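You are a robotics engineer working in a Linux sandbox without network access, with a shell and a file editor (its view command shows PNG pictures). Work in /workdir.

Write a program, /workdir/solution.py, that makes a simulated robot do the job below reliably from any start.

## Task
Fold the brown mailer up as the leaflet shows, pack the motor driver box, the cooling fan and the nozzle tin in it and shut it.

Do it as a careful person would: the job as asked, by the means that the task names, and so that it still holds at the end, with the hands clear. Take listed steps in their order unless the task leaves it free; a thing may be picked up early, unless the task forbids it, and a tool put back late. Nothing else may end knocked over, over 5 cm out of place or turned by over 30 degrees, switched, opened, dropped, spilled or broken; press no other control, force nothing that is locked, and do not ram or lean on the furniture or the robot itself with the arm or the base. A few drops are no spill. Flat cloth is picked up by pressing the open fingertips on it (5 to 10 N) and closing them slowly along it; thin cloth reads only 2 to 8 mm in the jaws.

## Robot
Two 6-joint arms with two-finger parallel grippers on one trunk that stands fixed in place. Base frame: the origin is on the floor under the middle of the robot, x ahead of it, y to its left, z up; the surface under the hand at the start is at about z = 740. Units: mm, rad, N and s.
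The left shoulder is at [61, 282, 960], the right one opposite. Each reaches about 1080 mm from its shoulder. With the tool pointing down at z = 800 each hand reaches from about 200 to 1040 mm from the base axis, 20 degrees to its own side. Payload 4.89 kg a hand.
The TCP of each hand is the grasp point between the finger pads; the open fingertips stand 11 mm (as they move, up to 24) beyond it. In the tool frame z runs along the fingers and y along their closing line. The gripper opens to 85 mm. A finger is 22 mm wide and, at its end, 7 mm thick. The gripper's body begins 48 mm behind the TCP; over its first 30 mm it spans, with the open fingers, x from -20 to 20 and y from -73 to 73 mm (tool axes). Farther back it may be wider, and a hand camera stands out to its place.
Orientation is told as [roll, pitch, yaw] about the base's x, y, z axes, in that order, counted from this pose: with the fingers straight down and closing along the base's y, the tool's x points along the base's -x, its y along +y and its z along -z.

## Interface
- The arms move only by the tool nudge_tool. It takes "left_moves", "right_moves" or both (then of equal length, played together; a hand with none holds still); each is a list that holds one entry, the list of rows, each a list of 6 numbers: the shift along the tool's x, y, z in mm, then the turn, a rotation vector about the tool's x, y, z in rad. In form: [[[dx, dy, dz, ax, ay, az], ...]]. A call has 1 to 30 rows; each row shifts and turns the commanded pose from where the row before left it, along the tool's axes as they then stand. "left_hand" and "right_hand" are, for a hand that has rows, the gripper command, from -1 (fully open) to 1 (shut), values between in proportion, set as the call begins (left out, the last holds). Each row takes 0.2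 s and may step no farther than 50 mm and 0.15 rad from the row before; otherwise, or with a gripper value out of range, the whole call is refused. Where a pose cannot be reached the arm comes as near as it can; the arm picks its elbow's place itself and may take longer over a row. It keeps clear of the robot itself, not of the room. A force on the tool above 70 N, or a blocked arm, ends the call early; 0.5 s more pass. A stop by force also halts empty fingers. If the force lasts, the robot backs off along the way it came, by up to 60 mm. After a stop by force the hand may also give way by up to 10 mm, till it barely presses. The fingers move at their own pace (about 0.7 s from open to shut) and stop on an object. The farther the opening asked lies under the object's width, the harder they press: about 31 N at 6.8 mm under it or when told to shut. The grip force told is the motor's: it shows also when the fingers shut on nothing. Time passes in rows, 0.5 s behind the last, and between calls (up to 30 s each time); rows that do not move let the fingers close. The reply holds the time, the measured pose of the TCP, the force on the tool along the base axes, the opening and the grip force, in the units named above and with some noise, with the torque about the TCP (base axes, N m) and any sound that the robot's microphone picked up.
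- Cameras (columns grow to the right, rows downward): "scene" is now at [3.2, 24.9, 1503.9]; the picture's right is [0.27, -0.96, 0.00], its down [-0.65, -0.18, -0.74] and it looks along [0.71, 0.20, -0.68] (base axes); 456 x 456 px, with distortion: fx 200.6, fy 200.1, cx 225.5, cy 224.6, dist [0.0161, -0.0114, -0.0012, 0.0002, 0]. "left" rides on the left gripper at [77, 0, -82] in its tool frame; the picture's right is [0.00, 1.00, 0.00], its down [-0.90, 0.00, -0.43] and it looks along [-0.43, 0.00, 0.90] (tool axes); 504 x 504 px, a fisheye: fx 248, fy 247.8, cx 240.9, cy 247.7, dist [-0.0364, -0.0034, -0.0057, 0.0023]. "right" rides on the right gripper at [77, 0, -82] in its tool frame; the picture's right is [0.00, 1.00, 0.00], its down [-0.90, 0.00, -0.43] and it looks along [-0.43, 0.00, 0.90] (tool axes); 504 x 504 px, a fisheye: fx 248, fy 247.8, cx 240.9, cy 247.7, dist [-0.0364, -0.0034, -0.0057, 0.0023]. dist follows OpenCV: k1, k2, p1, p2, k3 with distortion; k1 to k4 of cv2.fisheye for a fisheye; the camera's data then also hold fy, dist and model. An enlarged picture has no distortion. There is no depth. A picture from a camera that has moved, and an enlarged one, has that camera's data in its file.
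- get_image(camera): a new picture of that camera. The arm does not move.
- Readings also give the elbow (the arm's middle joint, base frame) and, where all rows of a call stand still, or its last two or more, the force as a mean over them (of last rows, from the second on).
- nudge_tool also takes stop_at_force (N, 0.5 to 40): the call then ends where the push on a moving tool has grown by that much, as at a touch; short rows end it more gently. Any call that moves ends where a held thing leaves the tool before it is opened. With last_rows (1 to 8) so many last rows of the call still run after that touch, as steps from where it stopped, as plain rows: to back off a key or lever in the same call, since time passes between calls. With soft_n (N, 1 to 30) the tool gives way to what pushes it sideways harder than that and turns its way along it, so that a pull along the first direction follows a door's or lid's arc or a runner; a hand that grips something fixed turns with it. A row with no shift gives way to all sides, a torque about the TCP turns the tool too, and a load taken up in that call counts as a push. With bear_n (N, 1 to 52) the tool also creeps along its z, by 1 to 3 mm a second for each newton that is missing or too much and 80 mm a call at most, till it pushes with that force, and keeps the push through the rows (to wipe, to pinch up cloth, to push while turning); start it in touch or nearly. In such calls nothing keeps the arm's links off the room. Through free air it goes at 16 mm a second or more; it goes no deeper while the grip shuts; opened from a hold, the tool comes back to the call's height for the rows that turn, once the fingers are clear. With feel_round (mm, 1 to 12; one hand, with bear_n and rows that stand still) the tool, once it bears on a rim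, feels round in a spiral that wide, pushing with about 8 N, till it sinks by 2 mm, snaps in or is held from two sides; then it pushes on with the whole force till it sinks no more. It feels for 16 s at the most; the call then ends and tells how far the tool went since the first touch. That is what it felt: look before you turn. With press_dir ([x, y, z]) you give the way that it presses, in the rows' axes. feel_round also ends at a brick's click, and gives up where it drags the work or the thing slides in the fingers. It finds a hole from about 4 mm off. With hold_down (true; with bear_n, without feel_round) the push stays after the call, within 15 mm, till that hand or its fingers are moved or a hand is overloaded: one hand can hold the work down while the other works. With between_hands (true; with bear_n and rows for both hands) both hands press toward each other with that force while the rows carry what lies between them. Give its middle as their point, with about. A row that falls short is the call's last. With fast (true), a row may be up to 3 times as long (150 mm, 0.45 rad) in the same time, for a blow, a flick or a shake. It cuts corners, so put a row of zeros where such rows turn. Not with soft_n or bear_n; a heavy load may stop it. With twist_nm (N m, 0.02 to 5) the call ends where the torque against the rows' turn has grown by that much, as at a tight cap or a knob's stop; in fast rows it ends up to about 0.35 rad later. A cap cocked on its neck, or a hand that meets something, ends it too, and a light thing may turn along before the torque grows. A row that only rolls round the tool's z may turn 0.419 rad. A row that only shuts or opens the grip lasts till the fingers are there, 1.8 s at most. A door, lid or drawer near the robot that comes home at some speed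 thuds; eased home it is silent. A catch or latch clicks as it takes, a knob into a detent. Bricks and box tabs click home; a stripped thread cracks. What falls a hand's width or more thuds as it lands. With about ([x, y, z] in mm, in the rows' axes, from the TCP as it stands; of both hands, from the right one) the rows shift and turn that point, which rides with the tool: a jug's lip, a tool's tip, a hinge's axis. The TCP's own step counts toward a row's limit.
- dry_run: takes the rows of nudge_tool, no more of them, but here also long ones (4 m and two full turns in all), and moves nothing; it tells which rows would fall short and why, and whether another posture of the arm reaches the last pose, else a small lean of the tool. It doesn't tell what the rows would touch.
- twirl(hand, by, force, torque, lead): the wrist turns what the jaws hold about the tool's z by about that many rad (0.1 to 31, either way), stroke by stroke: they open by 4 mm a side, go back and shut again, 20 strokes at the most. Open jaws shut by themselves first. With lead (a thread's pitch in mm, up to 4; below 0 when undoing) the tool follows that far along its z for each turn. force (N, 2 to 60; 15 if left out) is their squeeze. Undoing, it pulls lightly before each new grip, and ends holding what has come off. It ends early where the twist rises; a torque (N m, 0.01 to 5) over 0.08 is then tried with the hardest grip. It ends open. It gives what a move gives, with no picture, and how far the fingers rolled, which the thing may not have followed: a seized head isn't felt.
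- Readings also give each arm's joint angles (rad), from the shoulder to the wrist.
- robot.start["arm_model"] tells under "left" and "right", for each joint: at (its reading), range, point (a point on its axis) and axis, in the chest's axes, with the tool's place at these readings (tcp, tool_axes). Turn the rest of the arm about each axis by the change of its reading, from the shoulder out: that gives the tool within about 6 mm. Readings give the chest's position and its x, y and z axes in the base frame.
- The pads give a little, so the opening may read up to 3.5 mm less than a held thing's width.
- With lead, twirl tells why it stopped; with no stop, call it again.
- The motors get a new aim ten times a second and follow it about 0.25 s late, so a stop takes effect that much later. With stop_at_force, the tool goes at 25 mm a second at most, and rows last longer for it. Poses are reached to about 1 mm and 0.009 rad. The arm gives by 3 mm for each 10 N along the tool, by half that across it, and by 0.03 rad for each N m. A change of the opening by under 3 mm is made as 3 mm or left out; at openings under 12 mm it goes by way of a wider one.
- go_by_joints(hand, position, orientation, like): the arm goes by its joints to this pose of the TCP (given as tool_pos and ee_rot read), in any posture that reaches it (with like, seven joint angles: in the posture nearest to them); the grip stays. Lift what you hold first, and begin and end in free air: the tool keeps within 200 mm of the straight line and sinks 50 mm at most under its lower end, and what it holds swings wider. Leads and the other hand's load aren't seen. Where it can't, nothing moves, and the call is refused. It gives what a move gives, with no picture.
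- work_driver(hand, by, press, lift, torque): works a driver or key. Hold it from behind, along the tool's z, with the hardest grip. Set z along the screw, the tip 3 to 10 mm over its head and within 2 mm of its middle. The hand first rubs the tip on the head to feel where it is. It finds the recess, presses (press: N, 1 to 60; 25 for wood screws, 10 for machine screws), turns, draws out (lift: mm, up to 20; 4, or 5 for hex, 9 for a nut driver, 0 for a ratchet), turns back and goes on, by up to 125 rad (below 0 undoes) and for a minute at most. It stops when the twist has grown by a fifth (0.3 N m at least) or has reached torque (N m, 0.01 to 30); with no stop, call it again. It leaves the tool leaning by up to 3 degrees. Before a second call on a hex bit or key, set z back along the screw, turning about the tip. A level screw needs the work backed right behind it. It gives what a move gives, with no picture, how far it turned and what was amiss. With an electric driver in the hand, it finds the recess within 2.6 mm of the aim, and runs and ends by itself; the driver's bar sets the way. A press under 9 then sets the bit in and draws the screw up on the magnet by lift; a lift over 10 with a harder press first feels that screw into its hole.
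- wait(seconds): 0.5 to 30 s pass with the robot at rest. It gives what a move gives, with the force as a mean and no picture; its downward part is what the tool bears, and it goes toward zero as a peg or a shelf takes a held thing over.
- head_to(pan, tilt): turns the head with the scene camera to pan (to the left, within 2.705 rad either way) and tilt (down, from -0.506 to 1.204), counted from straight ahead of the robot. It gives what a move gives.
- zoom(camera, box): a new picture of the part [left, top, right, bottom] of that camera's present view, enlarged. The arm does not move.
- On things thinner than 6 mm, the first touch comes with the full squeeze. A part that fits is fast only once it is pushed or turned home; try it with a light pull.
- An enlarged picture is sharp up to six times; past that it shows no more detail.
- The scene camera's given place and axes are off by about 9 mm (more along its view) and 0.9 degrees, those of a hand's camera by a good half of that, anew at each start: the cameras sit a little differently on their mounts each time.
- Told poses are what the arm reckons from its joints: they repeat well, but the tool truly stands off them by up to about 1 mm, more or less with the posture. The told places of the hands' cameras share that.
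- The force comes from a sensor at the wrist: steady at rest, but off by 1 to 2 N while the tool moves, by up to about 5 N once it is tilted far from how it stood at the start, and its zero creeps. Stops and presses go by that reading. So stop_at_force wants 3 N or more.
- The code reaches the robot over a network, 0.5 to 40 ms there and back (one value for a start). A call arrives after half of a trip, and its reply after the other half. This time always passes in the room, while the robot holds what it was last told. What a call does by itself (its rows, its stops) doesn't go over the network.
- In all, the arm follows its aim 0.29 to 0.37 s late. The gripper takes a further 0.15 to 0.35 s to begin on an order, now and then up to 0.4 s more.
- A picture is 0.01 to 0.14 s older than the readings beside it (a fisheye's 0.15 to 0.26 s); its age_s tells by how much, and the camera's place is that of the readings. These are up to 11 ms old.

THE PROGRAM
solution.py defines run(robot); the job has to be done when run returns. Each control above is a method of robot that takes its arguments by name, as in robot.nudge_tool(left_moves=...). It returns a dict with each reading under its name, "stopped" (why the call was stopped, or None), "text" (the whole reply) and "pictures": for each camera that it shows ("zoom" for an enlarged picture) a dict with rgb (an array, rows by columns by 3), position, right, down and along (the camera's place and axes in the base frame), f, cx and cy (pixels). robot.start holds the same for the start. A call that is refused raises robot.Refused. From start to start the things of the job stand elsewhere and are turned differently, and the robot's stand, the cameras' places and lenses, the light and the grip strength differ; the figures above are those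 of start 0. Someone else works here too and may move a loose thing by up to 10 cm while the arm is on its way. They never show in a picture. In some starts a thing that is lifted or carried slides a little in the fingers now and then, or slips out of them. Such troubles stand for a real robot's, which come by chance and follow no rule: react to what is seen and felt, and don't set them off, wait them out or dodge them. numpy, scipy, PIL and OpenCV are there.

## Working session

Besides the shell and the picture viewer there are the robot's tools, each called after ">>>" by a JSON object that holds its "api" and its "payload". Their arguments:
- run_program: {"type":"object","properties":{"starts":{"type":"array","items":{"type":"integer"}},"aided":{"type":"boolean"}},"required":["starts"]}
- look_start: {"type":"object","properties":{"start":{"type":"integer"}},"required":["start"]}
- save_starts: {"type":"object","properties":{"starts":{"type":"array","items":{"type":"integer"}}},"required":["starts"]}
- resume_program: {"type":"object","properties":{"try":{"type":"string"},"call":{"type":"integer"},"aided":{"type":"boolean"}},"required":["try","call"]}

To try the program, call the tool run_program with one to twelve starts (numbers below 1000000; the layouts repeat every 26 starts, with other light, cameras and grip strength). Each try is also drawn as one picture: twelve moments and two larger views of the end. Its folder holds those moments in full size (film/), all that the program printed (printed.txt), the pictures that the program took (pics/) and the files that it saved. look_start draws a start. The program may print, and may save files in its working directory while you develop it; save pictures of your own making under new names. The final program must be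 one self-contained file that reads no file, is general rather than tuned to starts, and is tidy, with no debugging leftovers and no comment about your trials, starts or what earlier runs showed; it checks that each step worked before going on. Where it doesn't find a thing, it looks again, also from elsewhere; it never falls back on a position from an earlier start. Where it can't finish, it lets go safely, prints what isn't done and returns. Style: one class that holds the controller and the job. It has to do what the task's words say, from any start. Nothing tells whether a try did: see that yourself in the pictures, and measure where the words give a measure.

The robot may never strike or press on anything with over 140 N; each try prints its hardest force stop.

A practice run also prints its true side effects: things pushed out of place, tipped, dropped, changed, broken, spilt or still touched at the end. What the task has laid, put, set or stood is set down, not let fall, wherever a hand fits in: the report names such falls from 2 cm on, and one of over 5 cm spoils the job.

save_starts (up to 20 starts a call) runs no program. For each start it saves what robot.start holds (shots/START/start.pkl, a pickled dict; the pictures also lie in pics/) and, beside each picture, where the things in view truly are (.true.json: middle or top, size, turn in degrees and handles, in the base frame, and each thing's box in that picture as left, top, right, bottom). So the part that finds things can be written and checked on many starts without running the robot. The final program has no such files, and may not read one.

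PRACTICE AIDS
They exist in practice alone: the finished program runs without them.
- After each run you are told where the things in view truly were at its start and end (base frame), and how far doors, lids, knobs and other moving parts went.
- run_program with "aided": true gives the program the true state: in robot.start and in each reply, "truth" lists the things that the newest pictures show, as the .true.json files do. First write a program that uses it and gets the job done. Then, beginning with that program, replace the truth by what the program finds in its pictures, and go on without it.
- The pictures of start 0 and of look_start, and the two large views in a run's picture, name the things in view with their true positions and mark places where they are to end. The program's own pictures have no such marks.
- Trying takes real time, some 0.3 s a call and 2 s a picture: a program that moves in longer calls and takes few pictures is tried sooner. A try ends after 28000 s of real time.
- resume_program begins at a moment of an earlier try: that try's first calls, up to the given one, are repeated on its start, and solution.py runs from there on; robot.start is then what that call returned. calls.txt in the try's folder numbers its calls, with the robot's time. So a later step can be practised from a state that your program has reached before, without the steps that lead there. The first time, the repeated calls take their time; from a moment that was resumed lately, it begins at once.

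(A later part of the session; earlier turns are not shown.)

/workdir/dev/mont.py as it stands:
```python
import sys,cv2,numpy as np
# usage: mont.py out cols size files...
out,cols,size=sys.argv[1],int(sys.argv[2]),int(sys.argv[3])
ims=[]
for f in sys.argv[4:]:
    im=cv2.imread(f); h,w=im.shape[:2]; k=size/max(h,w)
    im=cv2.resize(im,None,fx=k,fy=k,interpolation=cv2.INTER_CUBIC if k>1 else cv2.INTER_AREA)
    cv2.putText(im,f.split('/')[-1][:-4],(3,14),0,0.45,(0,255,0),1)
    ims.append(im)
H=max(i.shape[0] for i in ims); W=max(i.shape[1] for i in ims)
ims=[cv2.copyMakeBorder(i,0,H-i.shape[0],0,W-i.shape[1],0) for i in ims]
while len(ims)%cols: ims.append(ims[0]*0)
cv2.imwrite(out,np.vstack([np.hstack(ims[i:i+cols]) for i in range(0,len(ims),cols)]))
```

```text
truly, at the start (base frame, mm): brown mailer middle [772.0, 6.0, 741.0], turned -122.0 degrees; motor driver box middle [759.0, 258.0, 748.0], turned -71.0 degrees; brown mailer inside top [775.0, 4.0, 743.0], turned -122.0 degrees; cooling fan middle [976.0, -271.0, 748.0], turned -127.0 degrees; nozzle tin middle [790.0, -313.0, 748.0], turned 112.0 degrees; brown mailer right inner wall middle [668.0, -163.0, 741.0], turned to 0.0 degrees (shut 90.0, open 0.0); brown mailer right wall top middle [687.0, -131.0, 741.0], turned to 0.0 degrees (shut 90.0, open 0.0); brown mailer left front ear middle [753.0, 147.0, 741.0], turned to -0.0 degrees (shut 90.0, open 0.0); brown mailer right outer wall middle [707.0, -99.0, 741.0], turned to -0.0 degrees (shut 90.0, open 0.0); brown mailer right back ear middle [790.0, -135.0, 741.0], turned to 0.0 degrees (shut 90.0, open 0.0); brown mailer front wall middle [695.0, 54.0, 741.0], turned to 0.0 degrees (shut 90.0, open 0.0); brown mailer right front ear middle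 [638.0, -41.0, 741.0], turned to -0.0 degrees (shut 90.0, open 0.0); brown mailer left wall top middle [856.0, 143.0, 741.0], turned to 0.0 degrees (shut 90.0, open 0.0); brown mailer left outer wall middle [836.0, 110.0, 741.0], turned to -0.0 degrees (shut 90.0, open 0.0); brown mailer left inner wall middle [876.0, 174.0, 741.0], turned to 0.0 degrees (shut 90.0, open 0.0); brown mailer right lid wing middle [871.0, -176.0, 741.0], turned to 0.0 degrees (shut 90.0, open 0.0)
truly, at the end (base frame, mm): brown mailer middle [717.0, -2.0, 741.0], turned -100.0 degrees; brown mailer right wall top middle [702.0, -86.0, 810.0], turned to 93.3 degrees (shut 90.0, open 0.0); brown mailer left wall top middle [732.0, 82.0, 810.0], turned to 92.4 degrees (shut 90.0, open 0.0); brown mailer right outer wall middle [702.0, -89.0, 776.0], turned to 89.6 degrees (shut 90.0, open 0.0); brown mailer right front ear middle [671.0, -80.0, 775.0], turned to 89.5 degrees (shut 90.0, open 0.0); brown mailer right lid wing middle [706.0, -76.0, 783.0], turned to 94.3 degrees (shut 90.0, open 0.0); brown mailer right inner wall middle [703.0, -82.0, 776.0], turned to 86.1 degrees (shut 90.0, open 0.0); brown mailer left outer wall middle [733.0, 85.0, 776.0], turned to 89.6 degrees (shut 90.0, open 0.0); brown mailer left lid wing middle [732.0, 71.0, 783.0], turned to 94.2 degrees (shut 90.0, open 0.0); brown mailer left inner wall middle [731.0, 78.0, 776.0], turned to 87.0 degrees (shut 90.0, open 0.0); brown mailer lid middle [718.0, -2.0, 808.0], turned to 91.5 degrees (shut 90.0, open 0.0); brown mailer front wall middle [661.0, 8.0, 776.0], turned to 89.4 degrees (shut 90.0, open 0.0); brown mailer tuck flap middle [664.0, 7.0, 775.0], turned to 88.1 degrees (shut 90.0, open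 0.0)
truly, parts that move: brown mailer right inner wall turns from 90 (shut) to 0 (open) degrees: 0 at the start, -0.1 to 130.8 on the way, 86.1 at the end; brown mailer right wall top turns from 90 (shut) to 0 (open) degrees: 0 at the start, -1.1 to 94.5 on the way, 93.3 at the end; brown mailer left front ear turns from 90 (shut) to 0 (open) degrees: -0 at the start, -78.8 to 172 on the way, 89.5 at the end; brown mailer right outer wall turns from 90 (shut) to 0 (open) degrees: -0 at the start, -0 to 90.4 on the way, 89.6 at the end; brown mailer right back ear turns from 90 (shut) to 0 (open) degrees: 0 at the start, -61.2 to 169.8 on the way, 89.5 at the end; brown mailer front wall turns from 90 (shut) to 0 (open) degrees: 0 at the start, 0 to 161.9 on the way, 89.4 at the end; brown mailer right front ear turns from 90 (shut) to 0 (open) degrees: -0 at the start, -78.8 to 170.2 on the way, 89.5 at the end; brown mailer left wall top turns from 90 (shut) to 0 (open) degrees: 0 at the start, -1.2 to 94.4 on the way, 92.4 at the end
  >> 264 heard: click, click
  >> 321 heard: click, click
Trying again, because stopped in row 8 (left hand): the held thing left the tool; the commanded pose is now the measured one.
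trouble #347 t488 off[ 0.5  0.3 -0.2]
The mailer is folded, packed and shut.

start 38: the program ran to its end; ended at 840 s after 607 calls; force stops 0; side effects: none; picture: runs/050_start38/film.png
truly, at the start (base frame, mm): brown mailer middle [754.0, -52.0, 741.0], turned -104.0 degrees; motor driver box middle [905.0, 215.0, 748.0], turned -139.0 degrees; brown mailer inside top [758.0, -53.0, 743.0], turned -104.0 degrees; cooling fan middle [868.0, -295.0, 748.0], turned -101.0 degrees; nozzle tin middle [631.0, -209.0, 748.0], turned -23.0 degrees; brown mailer right inner wall middle [707.0, -245.0, 741.0], turned to 0.0 degrees (shut 90.0, open 0.0); brown mailer right wall top middle [716.0, -209.0, 741.0], turned to 0.0 degrees (shut 90.0, open 0.0); brown mailer right front ear middle [641.0, -138.0, 741.0], turned to -0.0 degrees (shut 90.0, open 0.0); brown mailer left front ear middle [693.0, 76.0, 741.0], turned to -0.0 degrees (shut 90.0, open 0.0); brown mailer right outer wall middle [725.0, -172.0, 741.0], turned to -0.0 degrees (shut 90.0, open 0.0); brown mailer front wall middle [666.0, -31.0, 741.0], turned to 0.0 degrees (shut 90.0, open 0.0); brown mailer right back ear middle [815.0, -181.0, 741.0], turned to 0.0 degrees (shut 90.0, open 0.0); brown mailer left wall top middle [792.0, 104.0, 741.0], turned to 0.0 degrees (shut 90.0, open 0.0); brown mailer left outer wall middle [783.0, 67.0, 741.0], turned to -0.0 degrees (shut 90.0, open 0.0); brown mailer left inner wall middle [801.0, 140.0, 741.0], turned to 0.0 degrees (shut 90.0, open 0.0); brown mailer back wall middle [843.0, -74.0, 741.0], turned to -0.0 degrees (shut 90.0, open 0.0)
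truly, at the end (base frame, mm): brown mailer middle [701.0, 6.0, 741.0], turned -98.0 degrees; brown mailer right wall top middle [689.0, -78.0, 810.0], turned to 92.9 degrees (shut 90.0, open 0.0); brown mailer left wall top middle [713.0, 90.0, 810.0], turned to 91.6 degrees (shut 90.0, open 0.0); brown mailer right front ear middle [657.0, -74.0, 775.0], turned to 89.5 degrees (shut 90.0, open 0.0); brown mailer right outer wall middle [688.0, -82.0, 776.0], turned to 89.6 degrees (shut 90.0, open 0.0); brown mailer right lid wing middle [692.0, -68.0, 783.0], turned to 95.0 degrees (shut 90.0, open 0.0); brown mailer right inner wall middle [689.0, -75.0, 776.0], turned to 86.5 degrees (shut 90.0, open 0.0); brown mailer left outer wall middle [713.0, 94.0, 776.0], turned to 89.6 degrees (shut 90.0, open 0.0); brown mailer left lid wing middle [713.0, 80.0, 783.0], turned to 94.0 degrees (shut 90.0, open 0.0); brown mailer left inner wall middle [712.0, 87.0, 776.0], turned to 87.8 degrees (shut 90.0, open 0.0); brown mailer lid middle [701.0, 6.0, 808.0], turned to 91.5 degrees (shut 90.0, open 0.0); brown mailer front wall middle [644.0, 14.0, 776.0], turned to 89.3 degrees (shut 90.0, open 0.0); brown mailer tuck flap middle [647.0, 14.0, 775.0], turned to 88.1 degrees (shut 90.0, open 0.0)
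truly, parts that move: brown mailer right inner wall turns from 90 (shut) to 0 (open) degrees: 0 at the start, 0 to 132.4 on the way, 86.5 at the end; brown mailer right wall top turns from 90 (shut) to 0 (open) degrees: 0 at the start, -0.2 to 94.5 on the way, 92.9 at the end; brown mailer right front ear turns from 90 (shut) to 0 (open) degrees: -0 at the start, -78.8 to 170.9 on the way, 89.5 at the end; brown mailer left front ear turns from 90 (shut) to 0 (open) degrees: -0 at the start, -78.8 to 172 on the way, 89.5 at the end; brown mailer right outer wall turns from 90 (shut) to 0 (open) degrees: -0 at the start, -0 to 90.4 on the way, 89.6 at the end; brown mailer front wall turns from 90 (shut) to 0 (open) degrees: 0 at the start, 0 to 162 on the way, 89.3 at the end; brown mailer right back ear turns from 90 (shut) to 0 (open) degrees: 0 at the start, -72 to 168.2 on the way, 89.5 at the end; brown mailer left wall top turns from 90 (shut) to 0 (open) degrees: 0 at the start, -1.2 to 94.6 on the way, 91.6 at the end
Trying again, because the cooling fan is not in the jaws.
trouble #63 t92 off[-0.7  0.5  0.4]
  >> 289 heard: click, click
  >> 346 heard: click, click
The mailer is folded, packed and shut.

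start 40: the program ran to its end; ended at 721 s after 515 calls; force stops 0; side effects: none; picture: runs/050_start40/film.png
truly, at the start (base frame, mm): brown mailer middle [724.0, 23.0, 741.0], turned -99.0 degrees; motor driver box middle [842.0, 328.0, 748.0], turned -51.0 degrees; brown mailer inside top [728.0, 22.0, 743.0], turned -99.0 degrees; cooling fan middle [792.0, -296.0, 748.0], turned 149.0 degrees; nozzle tin middle [840.0, -210.0, 748.0], turned 164.0 degrees; brown mailer right inner wall middle [692.0, -173.0, 741.0], turned to 0.0 degrees (shut 90.0, open 0.0); brown mailer right wall top middle [698.0, -136.0, 741.0], turned to 0.0 degrees (shut 90.0, open 0.0); brown mailer right front ear middle [618.0, -71.0, 741.0], turned to -0.0 degrees (shut 90.0, open 0.0); brown mailer right outer wall middle [704.0, -99.0, 741.0], turned to -0.0 degrees (shut 90.0, open 0.0); brown mailer left front ear middle [654.0, 146.0, 741.0], turned to -0.0 degrees (shut 90.0, open 0.0); brown mailer left inner wall middle [757.0, 218.0, 741.0], turned to 0.0 degrees (shut 90.0, open 0.0); brown mailer left wall top middle [751.0, 181.0, 741.0], turned to 0.0 degrees (shut 90.0, open 0.0); brown mailer right back ear middle [795.0, -101.0, 741.0], turned to 0.0 degrees (shut 90.0, open 0.0); brown mailer front wall middle [635.0, 37.0, 741.0], turned to -0.0 degrees (shut 90.0, open 0.0); brown mailer left outer wall middle [745.0, 144.0, 741.0], turned to -0.0 degrees (shut 90.0, open 0.0); brown mailer back wall middle [814.0, 8.0, 741.0], turned to -0.0 degrees (shut 90.0, open 0.0)
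truly, at the end (base frame, mm): brown mailer middle [712.0, 20.0, 741.0], turned -100.0 degrees; brown mailer right wall top middle [697.0, -64.0, 810.0], turned to 93.1 degrees (shut 90.0, open 0.0); brown mailer left wall top middle [726.0, 104.0, 810.0], turned to 93.6 degrees (shut 90.0, open 0.0); brown mailer right outer wall middle [697.0, -67.0, 776.0], turned to 89.6 degrees (shut 90.0, open 0.0); brown mailer left outer wall middle [727.0, 107.0, 776.0], turned to 89.6 degrees (shut 90.0, open 0.0); brown mailer right front ear middle [666.0, -59.0, 775.0], turned to 89.5 degrees (shut 90.0, open 0.0); brown mailer right lid wing middle [701.0, -55.0, 783.0], turned to 94.1 degrees (shut 90.0, open 0.0); brown mailer right inner wall middle [698.0, -60.0, 776.0], turned to 86.3 degrees (shut 90.0, open 0.0); brown mailer left lid wing middle [726.0, 93.0, 783.0], turned to 94.3 degrees (shut 90.0, open 0.0); brown mailer left inner wall middle [726.0, 100.0, 776.0], turned to 85.8 degrees (shut 90.0, open 0.0); brown mailer lid middle [712.0, 20.0, 808.0], turned to 91.5 degrees (shut 90.0, open 0.0); brown mailer front wall middle [656.0, 29.0, 776.0], turned to 89.4 degrees (shut 90.0, open 0.0); brown mailer tuck flap middle [659.0, 29.0, 775.0], turned to 88.1 degrees (shut 90.0, open 0.0)
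truly, parts that move: brown mailer right inner wall turns from 90 (shut) to 0 (open) degrees: 0 at the start, -0.1 to 132.2 on the way, 86.3 at the end; brown mailer right wall top turns from 90 (shut) to 0 (open) degrees: 0 at the start, -1.1 to 94.5 on the way, 93.1 at the end; brown mailer right front ear turns from 90 (shut) to 0 (open) degrees: -0 at the start, -78.9 to 170.3 on the way, 89.5 at the end; brown mailer right outer wall turns from 90 (shut) to 0 (open) degrees: -0 at the start, -0 to 90.4 on the way, 89.6 at the end; brown mailer left front ear turns from 90 (shut) to 0 (open) degrees: -0 at the start, -78.9 to 172 on the way, 89.5 at the end; brown mailer left inner wall turns from 90 (shut) to 0 (open) degrees: 0 at the start, 0 to 135.5 on the way, 85.8 at the end; brown mailer left wall top turns from 90 (shut) to 0 (open) degrees: 0 at the start, -1.2 to 94.7 on the way, 93.6 at the end; brown mailer right back ear turns from 90 (shut) to 0 (open) degrees: 0 at the start, -73.8 to 169.5 on the way, 89.5 at the end
  >> 225 heard: click, click
  >> 283 heard: click, click
The mailer is folded, packed and shut.

start 43: the program ran to its end; ended at 764 s after 545 calls; force stops 0; side effects: none; picture: runs/050_start43/film.png
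truly, at the start (base frame, mm): brown mailer middle [743.0, 5.0, 741.0], turned -71.0 degrees; motor driver box middle [710.0, 353.0, 748.0], turned 71.0 degrees; brown mailer inside top [746.0, 6.0, 743.0], turned -71.0 degrees; cooling fan middle [829.0, -298.0, 748.0], turned 100.0 degrees; nozzle tin middle [749.0, -373.0, 748.0], turned -106.0 degrees; brown mailer right front ear middle [693.0, -128.0, 741.0], turned to -0.0 degrees (shut 90.0, open 0.0); brown mailer left front ear middle [622.0, 80.0, 741.0], turned to -0.0 degrees (shut 90.0, open 0.0); brown mailer left inner wall middle [679.0, 192.0, 741.0], turned to 0.0 degrees (shut 90.0, open 0.0); brown mailer left wall top middle [691.0, 157.0, 741.0], turned to 0.0 degrees (shut 90.0, open 0.0); brown mailer right inner wall middle [806.0, -183.0, 741.0], turned to 0.0 degrees (shut 90.0, open 0.0); brown mailer left outer wall middle [703.0, 121.0, 741.0], turned to -0.0 degrees (shut 90.0, open 0.0); brown mailer right wall top middle [794.0, -148.0, 741.0], turned to 0.0 degrees (shut 90.0, open 0.0); brown mailer right outer wall middle [782.0, -112.0, 741.0], turned to -0.0 degrees (shut 90.0, open 0.0); brown mailer front wall middle [657.0, -24.0, 741.0], turned to 0.0 degrees (shut 90.0, open 0.0); brown mailer left back ear middle [792.0, 138.0, 741.0], turned to 0.0 degrees (shut 90.0, open 0.0)
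truly, at the end (base frame, mm): brown mailer middle [710.0, 20.0, 741.0], turned -98.0 degrees; brown mailer right wall top middle [699.0, -64.0, 810.0], turned to 92.9 degrees (shut 90.0, open 0.0); brown mailer left wall top middle [721.0, 105.0, 810.0], turned to 93.2 degrees (shut 90.0, open 0.0); brown mailer right outer wall middle [698.0, -67.0, 776.0], turned to 89.6 degrees (shut 90.0, open 0.0); brown mailer left outer wall middle [722.0, 108.0, 776.0], turned to 89.6 degrees (shut 90.0, open 0.0); brown mailer right front ear middle [667.0, -60.0, 775.0], turned to 89.5 degrees (shut 90.0, open 0.0); brown mailer right lid wing middle [702.0, -54.0, 783.0], turned to 93.9 degrees (shut 90.0, open 0.0); brown mailer left lid wing middle [722.0, 95.0, 783.0], turned to 93.9 degrees (shut 90.0, open 0.0); brown mailer right inner wall middle [699.0, -60.0, 776.0], turned to 86.5 degrees (shut 90.0, open 0.0); brown mailer left inner wall middle [721.0, 101.0, 776.0], turned to 86.2 degrees (shut 90.0, open 0.0); brown mailer lid middle [710.0, 20.0, 808.0], turned to 91.5 degrees (shut 90.0, open 0.0); brown mailer front wall middle [654.0, 28.0, 776.0], turned to 89.4 degrees (shut 90.0, open 0.0); brown mailer tuck flap middle [657.0, 28.0, 775.0], turned to 88.1 degrees (shut 90.0, open 0.0)
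truly, parts that move: brown mailer right front ear turns from 90 (shut) to 0 (open) degrees: -0 at the start, -78.8 to 170 on the way, 89.5 at the end; brown mailer left front ear turns from 90 (shut) to 0 (open) degrees: -0 at the start, -78.8 to 172 on the way, 89.5 at the end; brown mailer left inner wall turns from 90 (shut) to 0 (open) degrees: 0 at the start, 0 to 136.2 on the way, 86.2 at the end; brown mailer left wall top turns from 90 (shut) to 0 (open) degrees: 0 at the start, -1.2 to 94.4 on the way, 93.2 at the end; brown mailer right inner wall turns from 90 (shut) to 0 (open) degrees: 0 at the start, 0 to 133 on the way, 86.5 at the end; brown mailer left outer wall turns from 90 (shut) to 0 (open) degrees: -0 at the start, -0.3 to 90.4 on the way, 89.6 at the end; brown mailer right wall top turns from 90 (shut) to 0 (open) degrees: 0 at the start, -1.1 to 94.5 on the way, 92.9 at the end; brown mailer right outer wall turns from 90 (shut) to 0 (open) degrees: -0 at the start, -0 to 90.4 on the way, 89.6 at the end
  >> 220 heard: click, click
  >> 277 heard: click, click
Trying again, because stopped in row 9 (right hand): the held thing left the tool; the commanded pose is now the measured one.
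trouble #339 t501 off[-0.1  0.5  0.5]
The mailer is folded, packed and shut.
```

```bash
cd /workdir
mkdir -p dev/old/v50 && cp dev/{core,dbg,vis,vis2,see,items,fold,lid}.py dev/old/v50/
ls runs/050_start68 runs/050_start68/pics | head -20; head -5 runs/050_start68/calls.txt | cut -c1-400; grep -n "" runs/050_start68/locs.txt | sed -n 1,40p | cut -c1-200
```

```text
runs/050_start68:
calls.txt
film
film.png
locs.pkl
locs.txt
pics
printed.txt
solution.py

runs/050_start68/pics:
000_left.json
000_left.png
000_right.json
000_right.png
000_scene.json
000_scene.png
002_scene.json
002_scene.png
004_left.json
1 1.3 s nudge_tool
2 1.3 s get_image
3 2.6 s wait
4 2.7 s get_image
5 2.7 s get_image
1:STEP find the mailer and the items #0 t0 off[818.1 -38.1  19.9] 
2:calibrated 1378 #31 t34 off[0.3 0.5 0. ] 
3:STEP set the motor driver box aside #36 t38 off[0.3 0.5 0. ] 
4:motor driver box 0.86 #40 t55 err[-0.2 -0.4] -1 z748
5:motor driver box 0.79 #43 t58 err[-0.2 -0.4] -1 z748
6:motor driver box 0.84 #46 t62 err[-0.2 -0.4] 2 z748
7:motor driver box 0.83 #49 t66 err[-0.2 -0.4] -1 z748
8:set 0.3 #56 t78 tip[-129.2  457.7    5.4] F[-0.4  0.5  0.9] w49/26 off[0.3 0.5 0. ] 
9:trouble #59 t82 off[0.3 0.5 0. ] 
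10:loc #67 n437 err[0.5 0.7 0. ] tuck=-0(+0) lw=0(+0) lid=-0(+0) rw=0(+0) lbe=0(+0) back=-0(+0) lfe=-0(+0) rbe=0(+0) li=-0(+0) lt=-0(+0) lo=-0(+0) front=0(+0) rfe=-0(+0) ro=-0(+0) rt=0(+0) ri=0(+0)
11:STEP set the cooling fan aside #72 t99 off[0.5 0.7 0. ] 
12:cooling fan 0.81 #76 t108 err[ 1.  -0.5] 2 z748
13:cooling fan 0.83 #79 t112 err[1.3 0.4] 2 z748
14:set 0.3 #86 t123 tip[ -88.8 -319.5    5.4] F[-0.6  0.5 -0.1] w50/27 off[0.4 0.8 0. ] 
15:parked cooling fan #89 t127 err[ 1.7 -1.1] 2 z748
16:STEP set the nozzle tin aside #89 t127 off[0.4 0.8 0. ] 
17:STEP slide the blank within reach #89 t127 off[0.4 0.8 0. ] 
18:loc #95 n390 err[-0.1  0.7  0.1] 
19:dragged #99 t145 tip[144.   -2.6  -1.8] F[-1.3 -3.1 11.4] w88/2 off[-11.3  -2.7  21.7] 
20:loc #104 n396 err[-0.3  0.3  0.1] 
21:loc #110 n350 err[-0.3  0.1  0.1] 
22:dragged #113 t160 tip[122.5   4.4   1.7] F[ 0.8 -5.6 14.1] w86/3 off[-6.2 -0.   2. ] 
23:loc #119 n365 err[-0.3 -0.1  0.1] 
24:STEP raise the back wall #121 t169 off[-0.4 -0.   0.1] 
25:loc #126 n288 err[-0.4 -0.7  0.3] 
26:held #130 t179 tip[ -1.4 -35.    4.9] F[ 1.2 -1.7 40.5] w86/2 off[-0.4 -0.4  0.2] 
27:loc #134 n234 err[-0.7 -0.7  0.2] 
28:edge #138 t188 tip[134.3 191.3   0.8] F[ 5.6 -1.9  3.5] w42/4 off[-0.6 -0.8  0.1] 
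29:peeled #139 t191 tip[108.8 192.   47.7] F[3.5 0.6 1.9] w41/2 off[-1.6 -0.5  0.9] rw=51
30:loc #144 n257 err[-0.1 -0.6  0.2] rw=21(-1)
31:pinched #147 t199 tip[105.7 187.4  30.2] F[-1.4  0.6  0.4] w3/29 off[-0.3 -0.4  0.3] back=5 rw=29
32:carried #148 t203 tip[106.7  51.8 136.5] F[-1.4  8.7  0.1] w3/30 off[ 0.4 -1.1 -0.1] back=95 lid=-22
33:loc #155 n177 err[-0.1 -0.6  0.5] back=38(+1)
34:pressed #160 t226 tip[37.7 19.6 21. ] F[-2.1 -1.8 33.5] w0/24 off[ 0.3 -0.6  0.3] back=160 lbe=-71 lid=-69 rbe=-71 rw=22
35:loc #165 n200 err[-1.  -0.9  0.2] back=80(+2)
36:STEP raise the front wall #165 t231 off[-1.  -0.9  0.2] back=80 lbe=-33 rbe=-33
37:loc #171 n259 err[-0.7 -0.5  0. ] 
38:held #175 t242 tip[45.6 29.2  4.4] F[-0.2 -2.6 41.4] w0/27 off[-0.6 -0.5  0.1] lid=-30
39:loc #179 n216 err[-1.  -0.6  0. ] 
40:edge #183 t253 tip[  30.5 -124.8   -1.4] F[-0.7 -7.4  0.4] w41/3 off[-1.1 -0.7 -0. ] 
```

View /workdir/runs/050_start68/film.png

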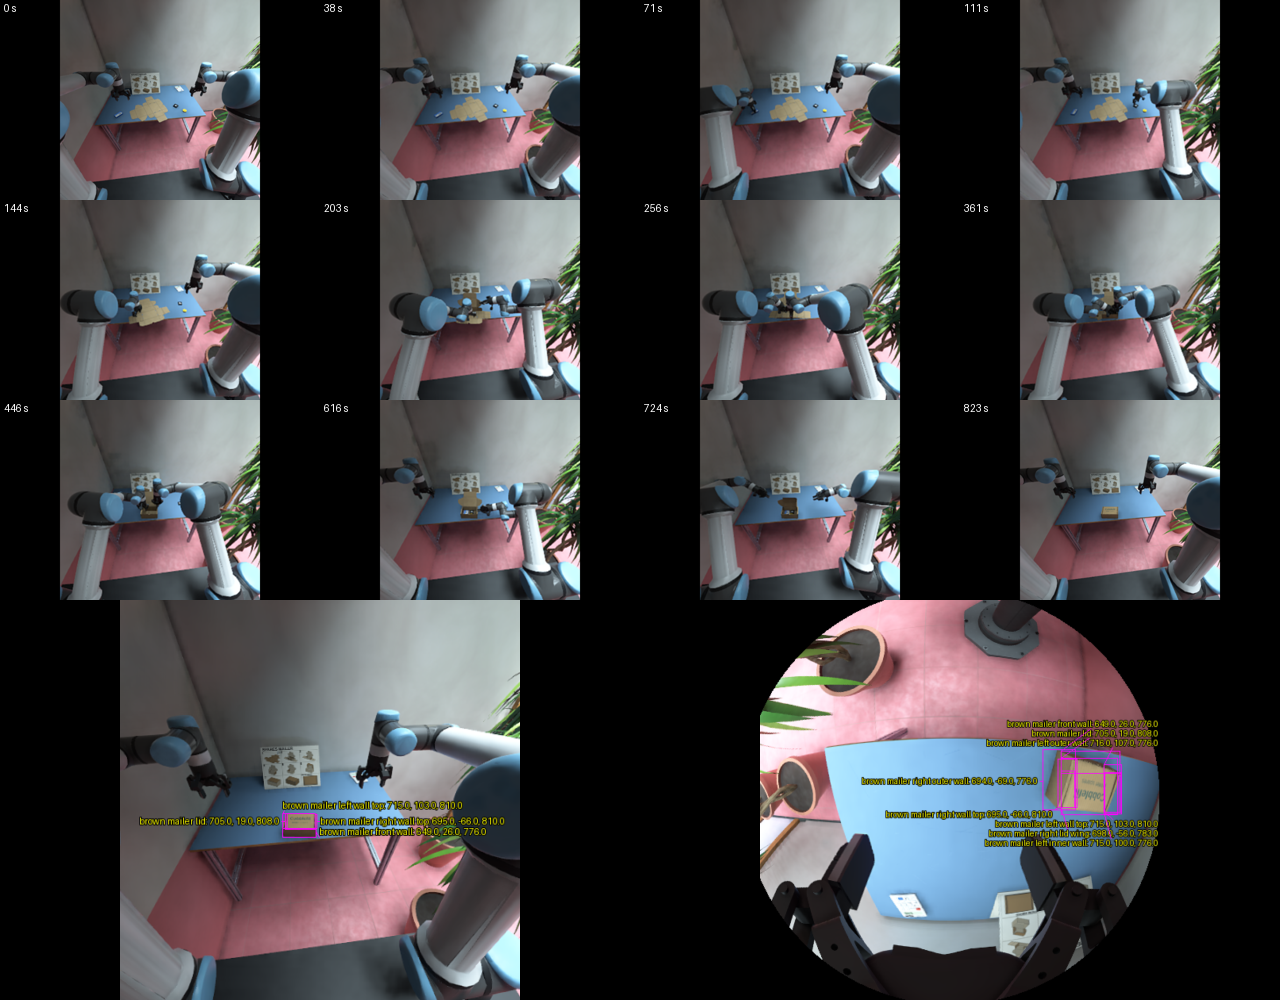

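```bash
cd /workdir && cat dev/arm.py dev/cam.py dev/geo.py | head -140; ls runs/050_start68/film; ls runs/050_start68/pics | grep -E '^0(5|6)[0-9].*png' | tr '\n' ' '
```

```text
import numpy as np
from scipy.spatial.transform import Rotation as Rot
import pickle
def rod(a,t):
    K=np.array([[0,-a[2],a[1]],[a[2],0,-a[0]],[-a[1],a[0],0]]); return np.eye(3)+np.sin(t)*K+(1-np.cos(t))*K@K
class Arm:
    def __init__(s,m,chest=(0,0,960)):
        s.at=np.array(m['at']); s.rng=np.array(m['range']); s.pt=np.array(m['point'])+chest; s.ax=np.array(m['axis'])
        s.tcp=np.array(m['tcp'])+chest; s.R=np.array(m['tool_axes']).T; s.J=[0,1,3,4,5,6]
    def fk(s,q):
        R=np.eye(3); t=np.zeros(3); pts=[];axs=[]
        for j in s.J:
            pts.append(R@s.pt[j]+t); axs.append(R@s.ax[j])
            Q=rod(s.ax[j]/np.linalg.norm(s.ax[j]),q[j]-s.at[j]); t=t+R@(s.pt[j]-Q@s.pt[j]); R=R@Q
        return R@s.tcp+t,R@s.R,np.array(pts),np.array(axs)
    def ik(s,p,R,q=None,it=60):
        q=(s.at if q is None else q).copy()
        for i in range(it):
            a,A,pts,axs=s.fk(q)
            e=np.r_[p-a,200*Rot.from_matrix(R@A.T).as_rotvec()]
            if np.linalg.norm(e)<0.3: return q,True
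            J=np.vstack([np.cross(axs,a-pts).T,200*axs.T])
            d=np.linalg.solve(J.T@J+100*np.eye(6),J.T@e); d*=min(1,0.25/np.abs(d).max())
            q[s.J]+=d; q=np.clip(q,s.rng[:,0],s.rng[:,1])
        return q,False
def arms():
    m=pickle.load(open('/workdir/shots/0/start.pkl','rb'))['arm_model']
    return {h:Arm(m[h]) for h in m}
import numpy as np, cv2, json
def load(p):
    c=json.load(open(p+'.json')); c['rgb']=cv2.imread(p+'.png')[:,:,::-1].copy(); return c
def project(c,P):
    M=np.array([c['right'],c['down'],c['along']],float)
    q=(P-np.array(c['position']))@M.T
    x,y,z=q[...,0],q[...,1],q[...,2]
    fy=c.get('fy',c['f'])
    if c.get('model')=='fisheye':
        r=np.hypot(x,y)+1e-9; t=np.arctan2(r,z); k=c['dist']
        td=t*(1+k[0]*t**2+k[1]*t**4+k[2]*t**6+k[3]*t**8)
        a,b=x/r*td,y/r*td
    else:
        a,b=x/z,y/z
        if 'dist' in c:
            k1,k2,p1,p2,k3=c['dist']; r2=a*a+b*b; f=1+k1*r2+k2*r2**2+k3*r2**3
            a,b=a*f+2*p1*a*b+p2*(r2+2*a*a), b*f+p1*(r2+2*b*b)+2*p2*a*b
    return np.stack([c['f']*a+c['cx'],fy*b+c['cy']],-1)
def rect(c,o,yaw,ur,vr,z,res):
    u=np.arange(ur[0],ur[1],res); v=np.arange(vr[1],vr[0],-res)
    U,Vv=np.meshgrid(u,v); a=np.radians(yaw)
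    P=np.stack([o[0]+U*np.cos(a)-Vv*np.sin(a),o[1]+U*np.sin(a)+Vv*np.cos(a),U*0+z],-1)
    m=project(c,P).astype(np.float32)
    return cv2.remap(c['rgb'],m[...,0],m[...,1],cv2.INTER_CUBIC)
"""offline checks: hand point cloud vs panels, Fake robot with IK"""
import sys; sys.path.insert(0,'/workdir/dev')
exec(open('/workdir/dev/core.py').read())
from arm import arms
from functools import lru_cache
np.set_printoptions(precision=1,suppress=True,linewidth=200)
def box(x,y,z,h=3.):
    g=[np.linspace(a,b,max(2,int(abs(b-a)/h)+2)) for a,b in (x,y,z)]
    P=np.stack(np.meshgrid(*g,indexing='ij'),-1); m=np.zeros(P.shape[:3],bool)
    m[[0,-1]]=1; m[:,[0,-1]]=1; m[:,:,[0,-1]]=1; return P[m]
def link(a,b,r,hx):
    a,b=vec(*a),vec(*b); L=np.linalg.norm(b-a); d=(b-a)/L; P=box((-hx,hx),(-r,r),(-r*.7,L+r*.7),4)
    return np.c_[P[:,0],a+np.outer(P[:,2],d)+np.outer(P[:,1],(d[1],-d[0]))]
def cyl(r,z0,z1): return np.array([(r*cos(a),r*sin(a),z) for a in range(0,360,10) for z in np.arange(z0,z1,6)])
@lru_cache(None)
def cloud(w):
    """tool frame, origin TCP"""
    t=tip_reach(w); h=w/2; q=0.8*(1-w/85); P={}
    pad=box((-11,11),(h,h+6.5),(t-37.5,t),2); ex=np.abs(pad[:,0])-6; ez=pad[:,2]-(t-5); k=(ex>0)&(ez>0)&(np.hypot(ex,ez)>5.3); pad=pad[~k]
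    kn=(30.6+31.5*np.cos(q)+6.1*np.sin(q),-138.4+54.9+31.5*np.sin(q)-6.1*np.cos(q))
    half={'pad':pad,'backing':box((-7.5,7.5),(h+6.5,h+13),(t-42,t-7)),'follower':link((h+8,t-44),(h+25,t-51),5,13.5),
          'knuckle':np.r_[link((h+25,t-51),kn,6,10),link((30.6,-83.5),kn,7,10)],'link':link((13.2,-77.5),(h+7.5,t-44.5),5,19.5)}
    for n,p in half.items(): P[n]=np.r_[p,p*(1,-1,1)]
    P['body']=np.r_[box((-19.5,19.5),(-37,37),(-90,-62),4),cyl(37.5,-170,-85),cyl(42,-290,-170)]
    P['box']=box((-55,-30),(-20,20),(-132,-92),5); P['camera']=np.r_[box((63,102),(-20,20),(-121,-80),5),box((30,70),(-8,8),(-125,-105),5)]
    return P
def polydist(Q,O):
    O=np.array(O,float); d=np.full(len(Q),1e9); ins=np.zeros(len(Q),bool)
    for a,b in zip(O,np.roll(O,-1,0)):
        e=b-a; L=e@e
        if L<1e-9: continue
        t=np.clip((Q-a)@e/L,0,1); d=np.minimum(d,np.linalg.norm(Q-a-np.outer(t,e),axis=1))
        if e[1]: ins^=((a[1]>Q[:,1])!=(b[1]>Q[:,1]))&(Q[:,0]<a[0]+(Q[:,1]-a[1])*e[0]/e[1])
    return np.where(ins,0,d)
def hand_pts(side,point,att,w,finger=0):
    m=Motion.__new__(Motion); m.origin=vec(0,0,0); m.yaw=0
    p,R=m.path(side,[(point,att)],w,finger)[0][:2]
    return {n:p+P@R.T for n,P in cloud(w).items()}
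ab=lambda n:''.join(w[0] for w in n.split('_')) if '_' in n else n
def clear(side,point,att,w,angles,finger=0,lim=8,other=None,skip=('base',)):
    H=hand_pts(side,point,att,w,finger); F=fold(angles); out=[]
    for n,(R,t) in F.items():
        if n in skip: continue
        res=[]
        for k,P in H.items():
            Q=(P-t)@R; dz=np.abs(Q[:,2]-HALF)-HALF; m=dz<lim
            if m.any():
                d=np.hypot(polydist(Q[m,:2],PANELS[n][3]),np.maximum(dz[m],0)).min()
                if d<lim: res.append(f'{k}{d:.0f}')
        if res: out.append(f'{ab(n)}:'+','.join(res))
    res=[f'{k}{P[:,2].min():.0f}' for k,P in H.items() if P[:,2].min()<lim]
    if res: out.append('TABLE:'+','.join(res))
    if other is not None:
        from scipy.spatial import cKDTree
        T=cKDTree(np.concatenate(list(hand_pts(*other).values())))
        d,k=min((T.query(P)[0].min(),k) for k,P in H.items()); out.append(f'other:{k}{d:.0f}')
    return ' '.join(out)
class Fake:
    class Refused(Exception): pass
    def __init__(s,verbose=True):
        import pickle
        s.A=arms(); s.start=pickle.load(open('/workdir/shots/0/start.pkl','rb')); s.r={k:v for k,v in s.start.items() if k!='pictures'}; s.r['stopped']=None; s.r['text']=''
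        s.q={h:np.array(s.start[h+'_joint angles']) for h in s.A}; s.n=0; s.verbose=verbose
        s.P={h:(np.array(s.start[h+'_tool_pos']),Rotation.from_euler('xyz',s.start[h+'_ee_rot']).as_matrix()@DOWN) for h in s.A}
    def nudge_tool(s,**a):
        s.n+=1
        for h in s.A:
            if h+'_moves' not in a: continue
            rows=a[h+'_moves'][0]; p,R=s.P[h]; jump=0; bad=0; low=1e9; w2=9
            for r in rows:
                assert np.linalg.norm(r[:3])<=50 and np.linalg.norm(r[3:])<=0.15
                p=p+R@vec(*r[:3]); R=R@Rotation.from_rotvec(r[3:]).as_matrix()
                q,ok=s.A[h].ik(p,R,s.q[h]); jump=max(jump,np.abs(q-s.q[h]).max()); bad+=not ok; s.q[h]=q
                J=s.A[h].fk(q)[2][3:]; low=min([low]+[z-TABLE for x,y,z in J if x>540]); w2=min(w2,abs(np.sin(q[5])))
            s.P[h]=(p,R)
            if h+'_hand' in a: s.r[h+'_gripper_width']=(1-a[h+'_hand'])*42.5
            s.r[h+'_tool_pos']=list(p); s.r[h+'_ee_rot']=list(Rotation.from_matrix(R@DOWN).as_euler('xyz'))
            if bad or jump>0.3 or low<95 or w2<0.3 or abs(q[6])>2.9: print(f'  !! call {s.n} {h} bad{bad} jump{jump:.2f} low{low:.0f} sinw2 {w2:.2f} q',np.degrees(q).round())
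        s.r['time_s']+=len(rows)*0.2+0.5
        return dict(s.r)
    def __getattr__(s,k): return lambda **a: dict(s.r)
00_0s.png
01_38s.png
02_71s.png
03_111s.png
04_144s.png
05_203s.png
06_256s.png
07_361s.png
08_446s.png
09_616s.png
10_724s.png
11_823s.png
050_left.png 053_left.png 057_left.png 
```

```bash
cd /workdir && sed -n '/^STEP pack the motor/,$p' runs/050_start68/locs.txt | cut -c1-170 | head -70; echo; grep -n -B8 -A6 trouble runs/050_start53/locs.txt | cut -c1-250
```

```text
STEP pack the motor driver box #318 t474 off[ 0.3 -0.3  0. ] 
motor driver box 0.86 #325 t486 err[ 1.3 -0.8] -1 z748
motor driver box 0.86 #328 t490 err[1.1 0.2] 2 z748
loc #336 n425 err[-0.1 -0.1 -0.1] 
loc #342 n518 err[ 0.3 -0.5 -0.1] 
set 1.6 #345 t511 tip[12.   3.3  9.5] F[ 0.7 -0.6  0.5] w50/27 off[ 0.3 -0.5 -0.1] 
opened motor driver box #347 t514 tip[14.5  3.  33.8] F[ 0.5 -0.8 -0.1] w56/0 err[ 2.1 -0.6] 1 z751
loc #354 n527 err[ 0.2 -0.5 -0.1] 
in tray motor driver box 0.92 at [-40.8   3.6] #355 t522 err[ 0.6 -0.5] -1 z751
in tray cooling fan 0.43 at [-17.4   1.7] #355 t522 err[388.8 188.2] 0 z748
in tray nozzle tin 0.24 at [69.  12.3] #355 t522 err[337.1  48. ] 26 z748
STEP pack the cooling fan #356 t527 off[ 0.3 -0.5 -0.1] 
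cooling fan 0.79 #361 t533 err[0.3 1. ] -2 z748
cooling fan 0.79 #364 t536 err[0.3 1. ] -2 z748
loc #372 n370 err[ 0.1 -0.5 -0.2] 
loc #378 n455 err[ 0.4 -0.7 -0.3] 
set 6.7 #381 t556 tip[19.7 29.8 17.8] F[1.2 0.4 0. ] w50/33 off[ 0.3 -0.5 -0.1] 
opened cooling fan #383 t559 tip[21.4 27.1 37.1] F[ 0.4  0.1 -1.3] w55/0 err[-2.   2.1] 1 z751
loc #389 n429 err[ 0.4 -0.9 -0.1] 
in tray motor driver box 0.90 at [-40.7   2.8] #390 t562 err[0.6 0. ] 0 z751
in tray cooling fan 0.91 at [20.3 29.9] #390 t562 err[-0.2 -1.1] 0 z751
in tray nozzle tin 0.30 at [ 72.  -18.9] #390 t562 err[334.5  76.6] 26 z748
STEP pack the nozzle tin #391 t566 off[ 0.4 -0.7 -0.2] 
nozzle tin 0.96 #396 t572 err[1.1 0.2] 26 z748
nozzle tin 0.94 #399 t575 err[ 0.3 -0.9] 26 z748
loc #407 n366 err[ 0.1 -0.7  0. ] 
loc #413 n440 err[ 0.4 -0.7 -0.1] 
set 0.3 #416 t595 tip[ 19.  -23.1  10. ] F[ 0.4 -0.3  0.3] w45/26 off[ 0.1 -0.3 -0.2] 
opened nozzle tin #418 t598 tip[ 18.8 -23.1  36. ] F[ 0.2 -0.6 -0.8] w50/0 err[-1.1 -0.8] 26 z751
loc #424 n439 err[ 0.4 -0.4 -0.2] 
in tray motor driver box 0.88 at [-44.8   3.2] #425 t602 err[-1.  -0.3] 1 z751
in tray cooling fan 0.92 at [20.4 28.9] #425 t602 err[ 0.  -0.2] 0 z751
in tray nozzle tin 0.93 at [ 18.1 -22.8] #425 t602 err[ 0.1 -1.2] 19 z751
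loc #432 n479 err[ 0.8 -0.3 -0. ] 
held #436 t618 tip[ 84.1 -10.7  74.8] F[-3.8  2.5 30.9] w0/26 off[ 0.8 -0.1 -0.1] 
loc #440 n446 err[ 0.7 -0.1 -0.1] 
shoved #444 t627 tip[40.7  3.5 20.2] F[ 5.4 -1.   7.1] w0/24 off[ 0.7 -0.4  0.1] 
loc #453 n454 err[ 0.7 -0.8  0. ] 
in tray motor driver box 0.88 at [-40.8   3.7] #454 t640 err[-0.7 -0.1] 1 z751
in tray cooling fan 0.92 at [20.3 29.9] #454 t640 err[ 0.4 -1. ] 2 z751
in tray nozzle tin 0.94 at [ 18.1 -22.8] #454 t640 err[ 0.4 -1. ] 19 z751
STEP fold the tuck flap #455 t645 off[ 0.7 -0.6 -0. ] 
loc #460 n525 err[ 0.4 -0.9 -0.1] 
held #464 t655 tip[84.2 -8.2 74.6] F[ 0.7 -0.2 30.5] w0/27 off[ 0.4 -0.9 -0.1] 
loc #468 n481 err[ 0.8 -1.2 -0.3] 
loc #472 n478 err[ 0.8 -1.2 -0.3] lid=-30(+2)
pinched #476 t667 tip[ 40.8 123.9 188.2] F[-3.5  1.2  0.1] w3/29 off[ 0.3 -1.2 -0.1] 
lid bent #478 t673 tip[ 42.  -35.  162.6] F[-2.3  4.2  2.8] w3/29 off[ 0.5 -1.4 -0.6] lid=35 rw=15 tuck=48
loc #485 n339 err[ 0.  -0.4  0.2] lid=-0(+0)
loc #489 n336 err[-0.  -0.4  0.2] tuck=56(-1)
STEP fold the right wing #489 t680 off[-0.  -0.4  0.2] tuck=56
loc #495 n385 err[ 0.8 -0.9  0.2] lid=-0(+0) rw=17(+3)
wing bent #498 t698 tip[ 61.4  30.6 134. ] F[ 2.8  0.2 -2.2] w7/0 off[ 0.6 -0.3  0.2] tilt1 lid=-3 rw=114 tuck=47
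loc #505 n354 err[ 0.8 -0.8 -0. ] rw=57(+2)
wing 140 #506 t710 tip[ 44.7  50.4 129.3] F[-3.2  1.9  0.6] w36/1 off[ 0.6 -0.2  0. ] lid=-4 rw=142
wing flat #507 t713 tip[ 43.6  57.9 129.7] F[-3.   1.   0.7] w8/34 off[ 1.1 -0.1 -0. ] lid=-2 rw=172
loc #512 n320 err[ 0.1 -0.3  0.4] rw=94(-7)
STEP fold the left wing #512 t717 off[ 0.1 -0.3  0.4] lid=-4 rw=94
trouble #514 t721 off[ 5.1 -1.4  1.2] 
loc #523 n577 err[-0.  -0.4  0.3] tuck=47(+1) lw=0(+2) lid=-4(+1) rw=94(-6)
loc #535 n384 err[ 0.6 -0.6  0.2] 
held #539 t748 tip[83.4 -9.7 74.6] F[-4.3  2.7 32.2] w0/27 off[ 0.6 -0.6  0.2] 
loc #543 n345 err[ 0.2 -0.7  0.2] 
loc #547 n340 err[ 0.2 -0.7  0.2] lw=0(+2) lid=-4(+1)
wing bent #550 t761 tip[ 61.5  33.  135.4] F[ 0.9 -1.3  1.6] w3/13 off[-0.2 -0.7  0.3] lw=119 tuck=45
loc #557 n410 err[ 0.2 -1.   0.1] lw=56(+1)
wing 140 #558 t773 tip[ 44.3  53.8 129.9] F[ 2.8 -1.1 -1.9] w36/0 off[ 0.2 -0.9 -0. ] tilt1 lw=144
wing flat #559 t775 tip[ 43.9  60.7 129.3] F[ 1.4 -2.5 -1.3] w8/34 off[ 0.2 -0.9 -0. ] lw=172
loc #564 n269 err[ 0.1 -0.6  0.3] lw=95(+2)
STEP shut the lid #564 t780 off[ 0.1 -0.6  0.3] lw=95

66-foot #258 t354 tip[-80.4 -14.8  13. ] F[7.9 0.2 0.5] w0/33 off[ 3.3 -1.1  0.7] back=80
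67-  jaws #258 t354 tip[88.2 28.9 20.8] F[7.7 0.5 2.9] w9/38 off[ 3.3 -1.1  0.7] 
68-28 #263 t364 tip[81.3 17.4 73. ] F[ 1.3 -5.7 27.4] w0/34 off[ 1.4 -0.1  0.7] ri=114 rt=66
69-50 #266 t369 tip[80.9 18.  70.4] F[ 2.7 -9.9 49. ] w0/33 off[ 2.5 -0.2  1. ] back=83 ri=98 rt=82
70-locked #268 t373 tip[80.2 18.3 68.9] F[ 2.4 -9.8 49.9] w0/33 off[2.4 0.2 1.2] back=85 ri=86 rt=94
71-loc #272 n390 err[ 0.4 -0.3  0. ] 
72-STEP fold the left front ear in #272 t374 off[ 0.4 -0.3  0. ] 
73-front ear #274 t381 tip[ 49.  -39.2  13. ] F[ 2.   3.2 -0.4] w0/33 off[ 0.3 -0.  -0.1] back=88 lfe=172
74:trouble #275 t384 off[ 4.1  1.1 -0.3] tilt3 
75-loc #284 n567 err[-1.   0.2 -0.6] li=-0(+0) lt=0(-4) lo=0(+3) lbe=-30(-1) lw=0(+1) lfe=89(-89) back=88(-0) lid=-29(+1) front=90(+0) rw=22(+2) tuck=-0(-3)
76-loc #294 n453 err[-1.  -0.4 -0.6] 
77-held #298 t412 tip[80.9 19.3 71.1] F[ 1.  -1.7 41. ] w0/31 off[-1.  -0.4 -0.6] 
78-loc #302 n407 err[-0.2 -0.4 -0.6] 
79-front ear #304 t420 tip[ 50.7 -40.1  19.9] F[2.9 4.4 0.7] w0/25 off[-0.1 -0.5 -0.3] 
80-loc #309 n360 err[ 0.  -0.5 -0.6] lfe=94(-7)
```

```bash
cd /workdir && R=runs/050_start68; ls $R/pics/*left.png | head -12 | tr '\n' ' '; python3 dev/mont.py /tmp/m.png 3 456 $R/pics/002_scene.png $R/film/02_71s.png $R/film/10_724s.png $R/pics/004_left.png $R/pics/009_left.png $R/pics/050_left.png
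```

```text
runs/050_start68/pics/000_left.png runs/050_start68/pics/004_left.png runs/050_start68/pics/026_left.png runs/050_start68/pics/029_left.png runs/050_start68/pics/033_left.png runs/050_start68/pics/038_left.png runs/050_start68/pics/046_left.png runs/050_start68/pics/050_left.png runs/050_start68/pics/053_left.png runs/050_start68/pics/057_left.png runs/050_start68/pics/078_left.png runs/050_start68/pics/082_left.png [ WARN:0@0.052] global loadsave.cpp:275 findDecoder imread_('runs/050_start68/pics/009_left.png'): can't open/read file: check file path/integrity
Traceback (most recent call last):
  File "/workdir/dev/mont.py", line 6, in <module>
    im=cv2.imread(f); h,w=im.shape[:2]; k=size/max(h,w)
                          ^^^^^^^^
AttributeError: 'NoneType' object has no attribute 'shape'
```

```bash
cd /workdir && R=runs/050_start68; python3 dev/mont.py /tmp/m.png 3 456 $R/pics/002_scene.png $R/film/02_71s.png $R/film/10_724s.png $R/pics/004_left.png $R/pics/033_left.png $R/pics/057_left.png
```

```text
(no output)
```

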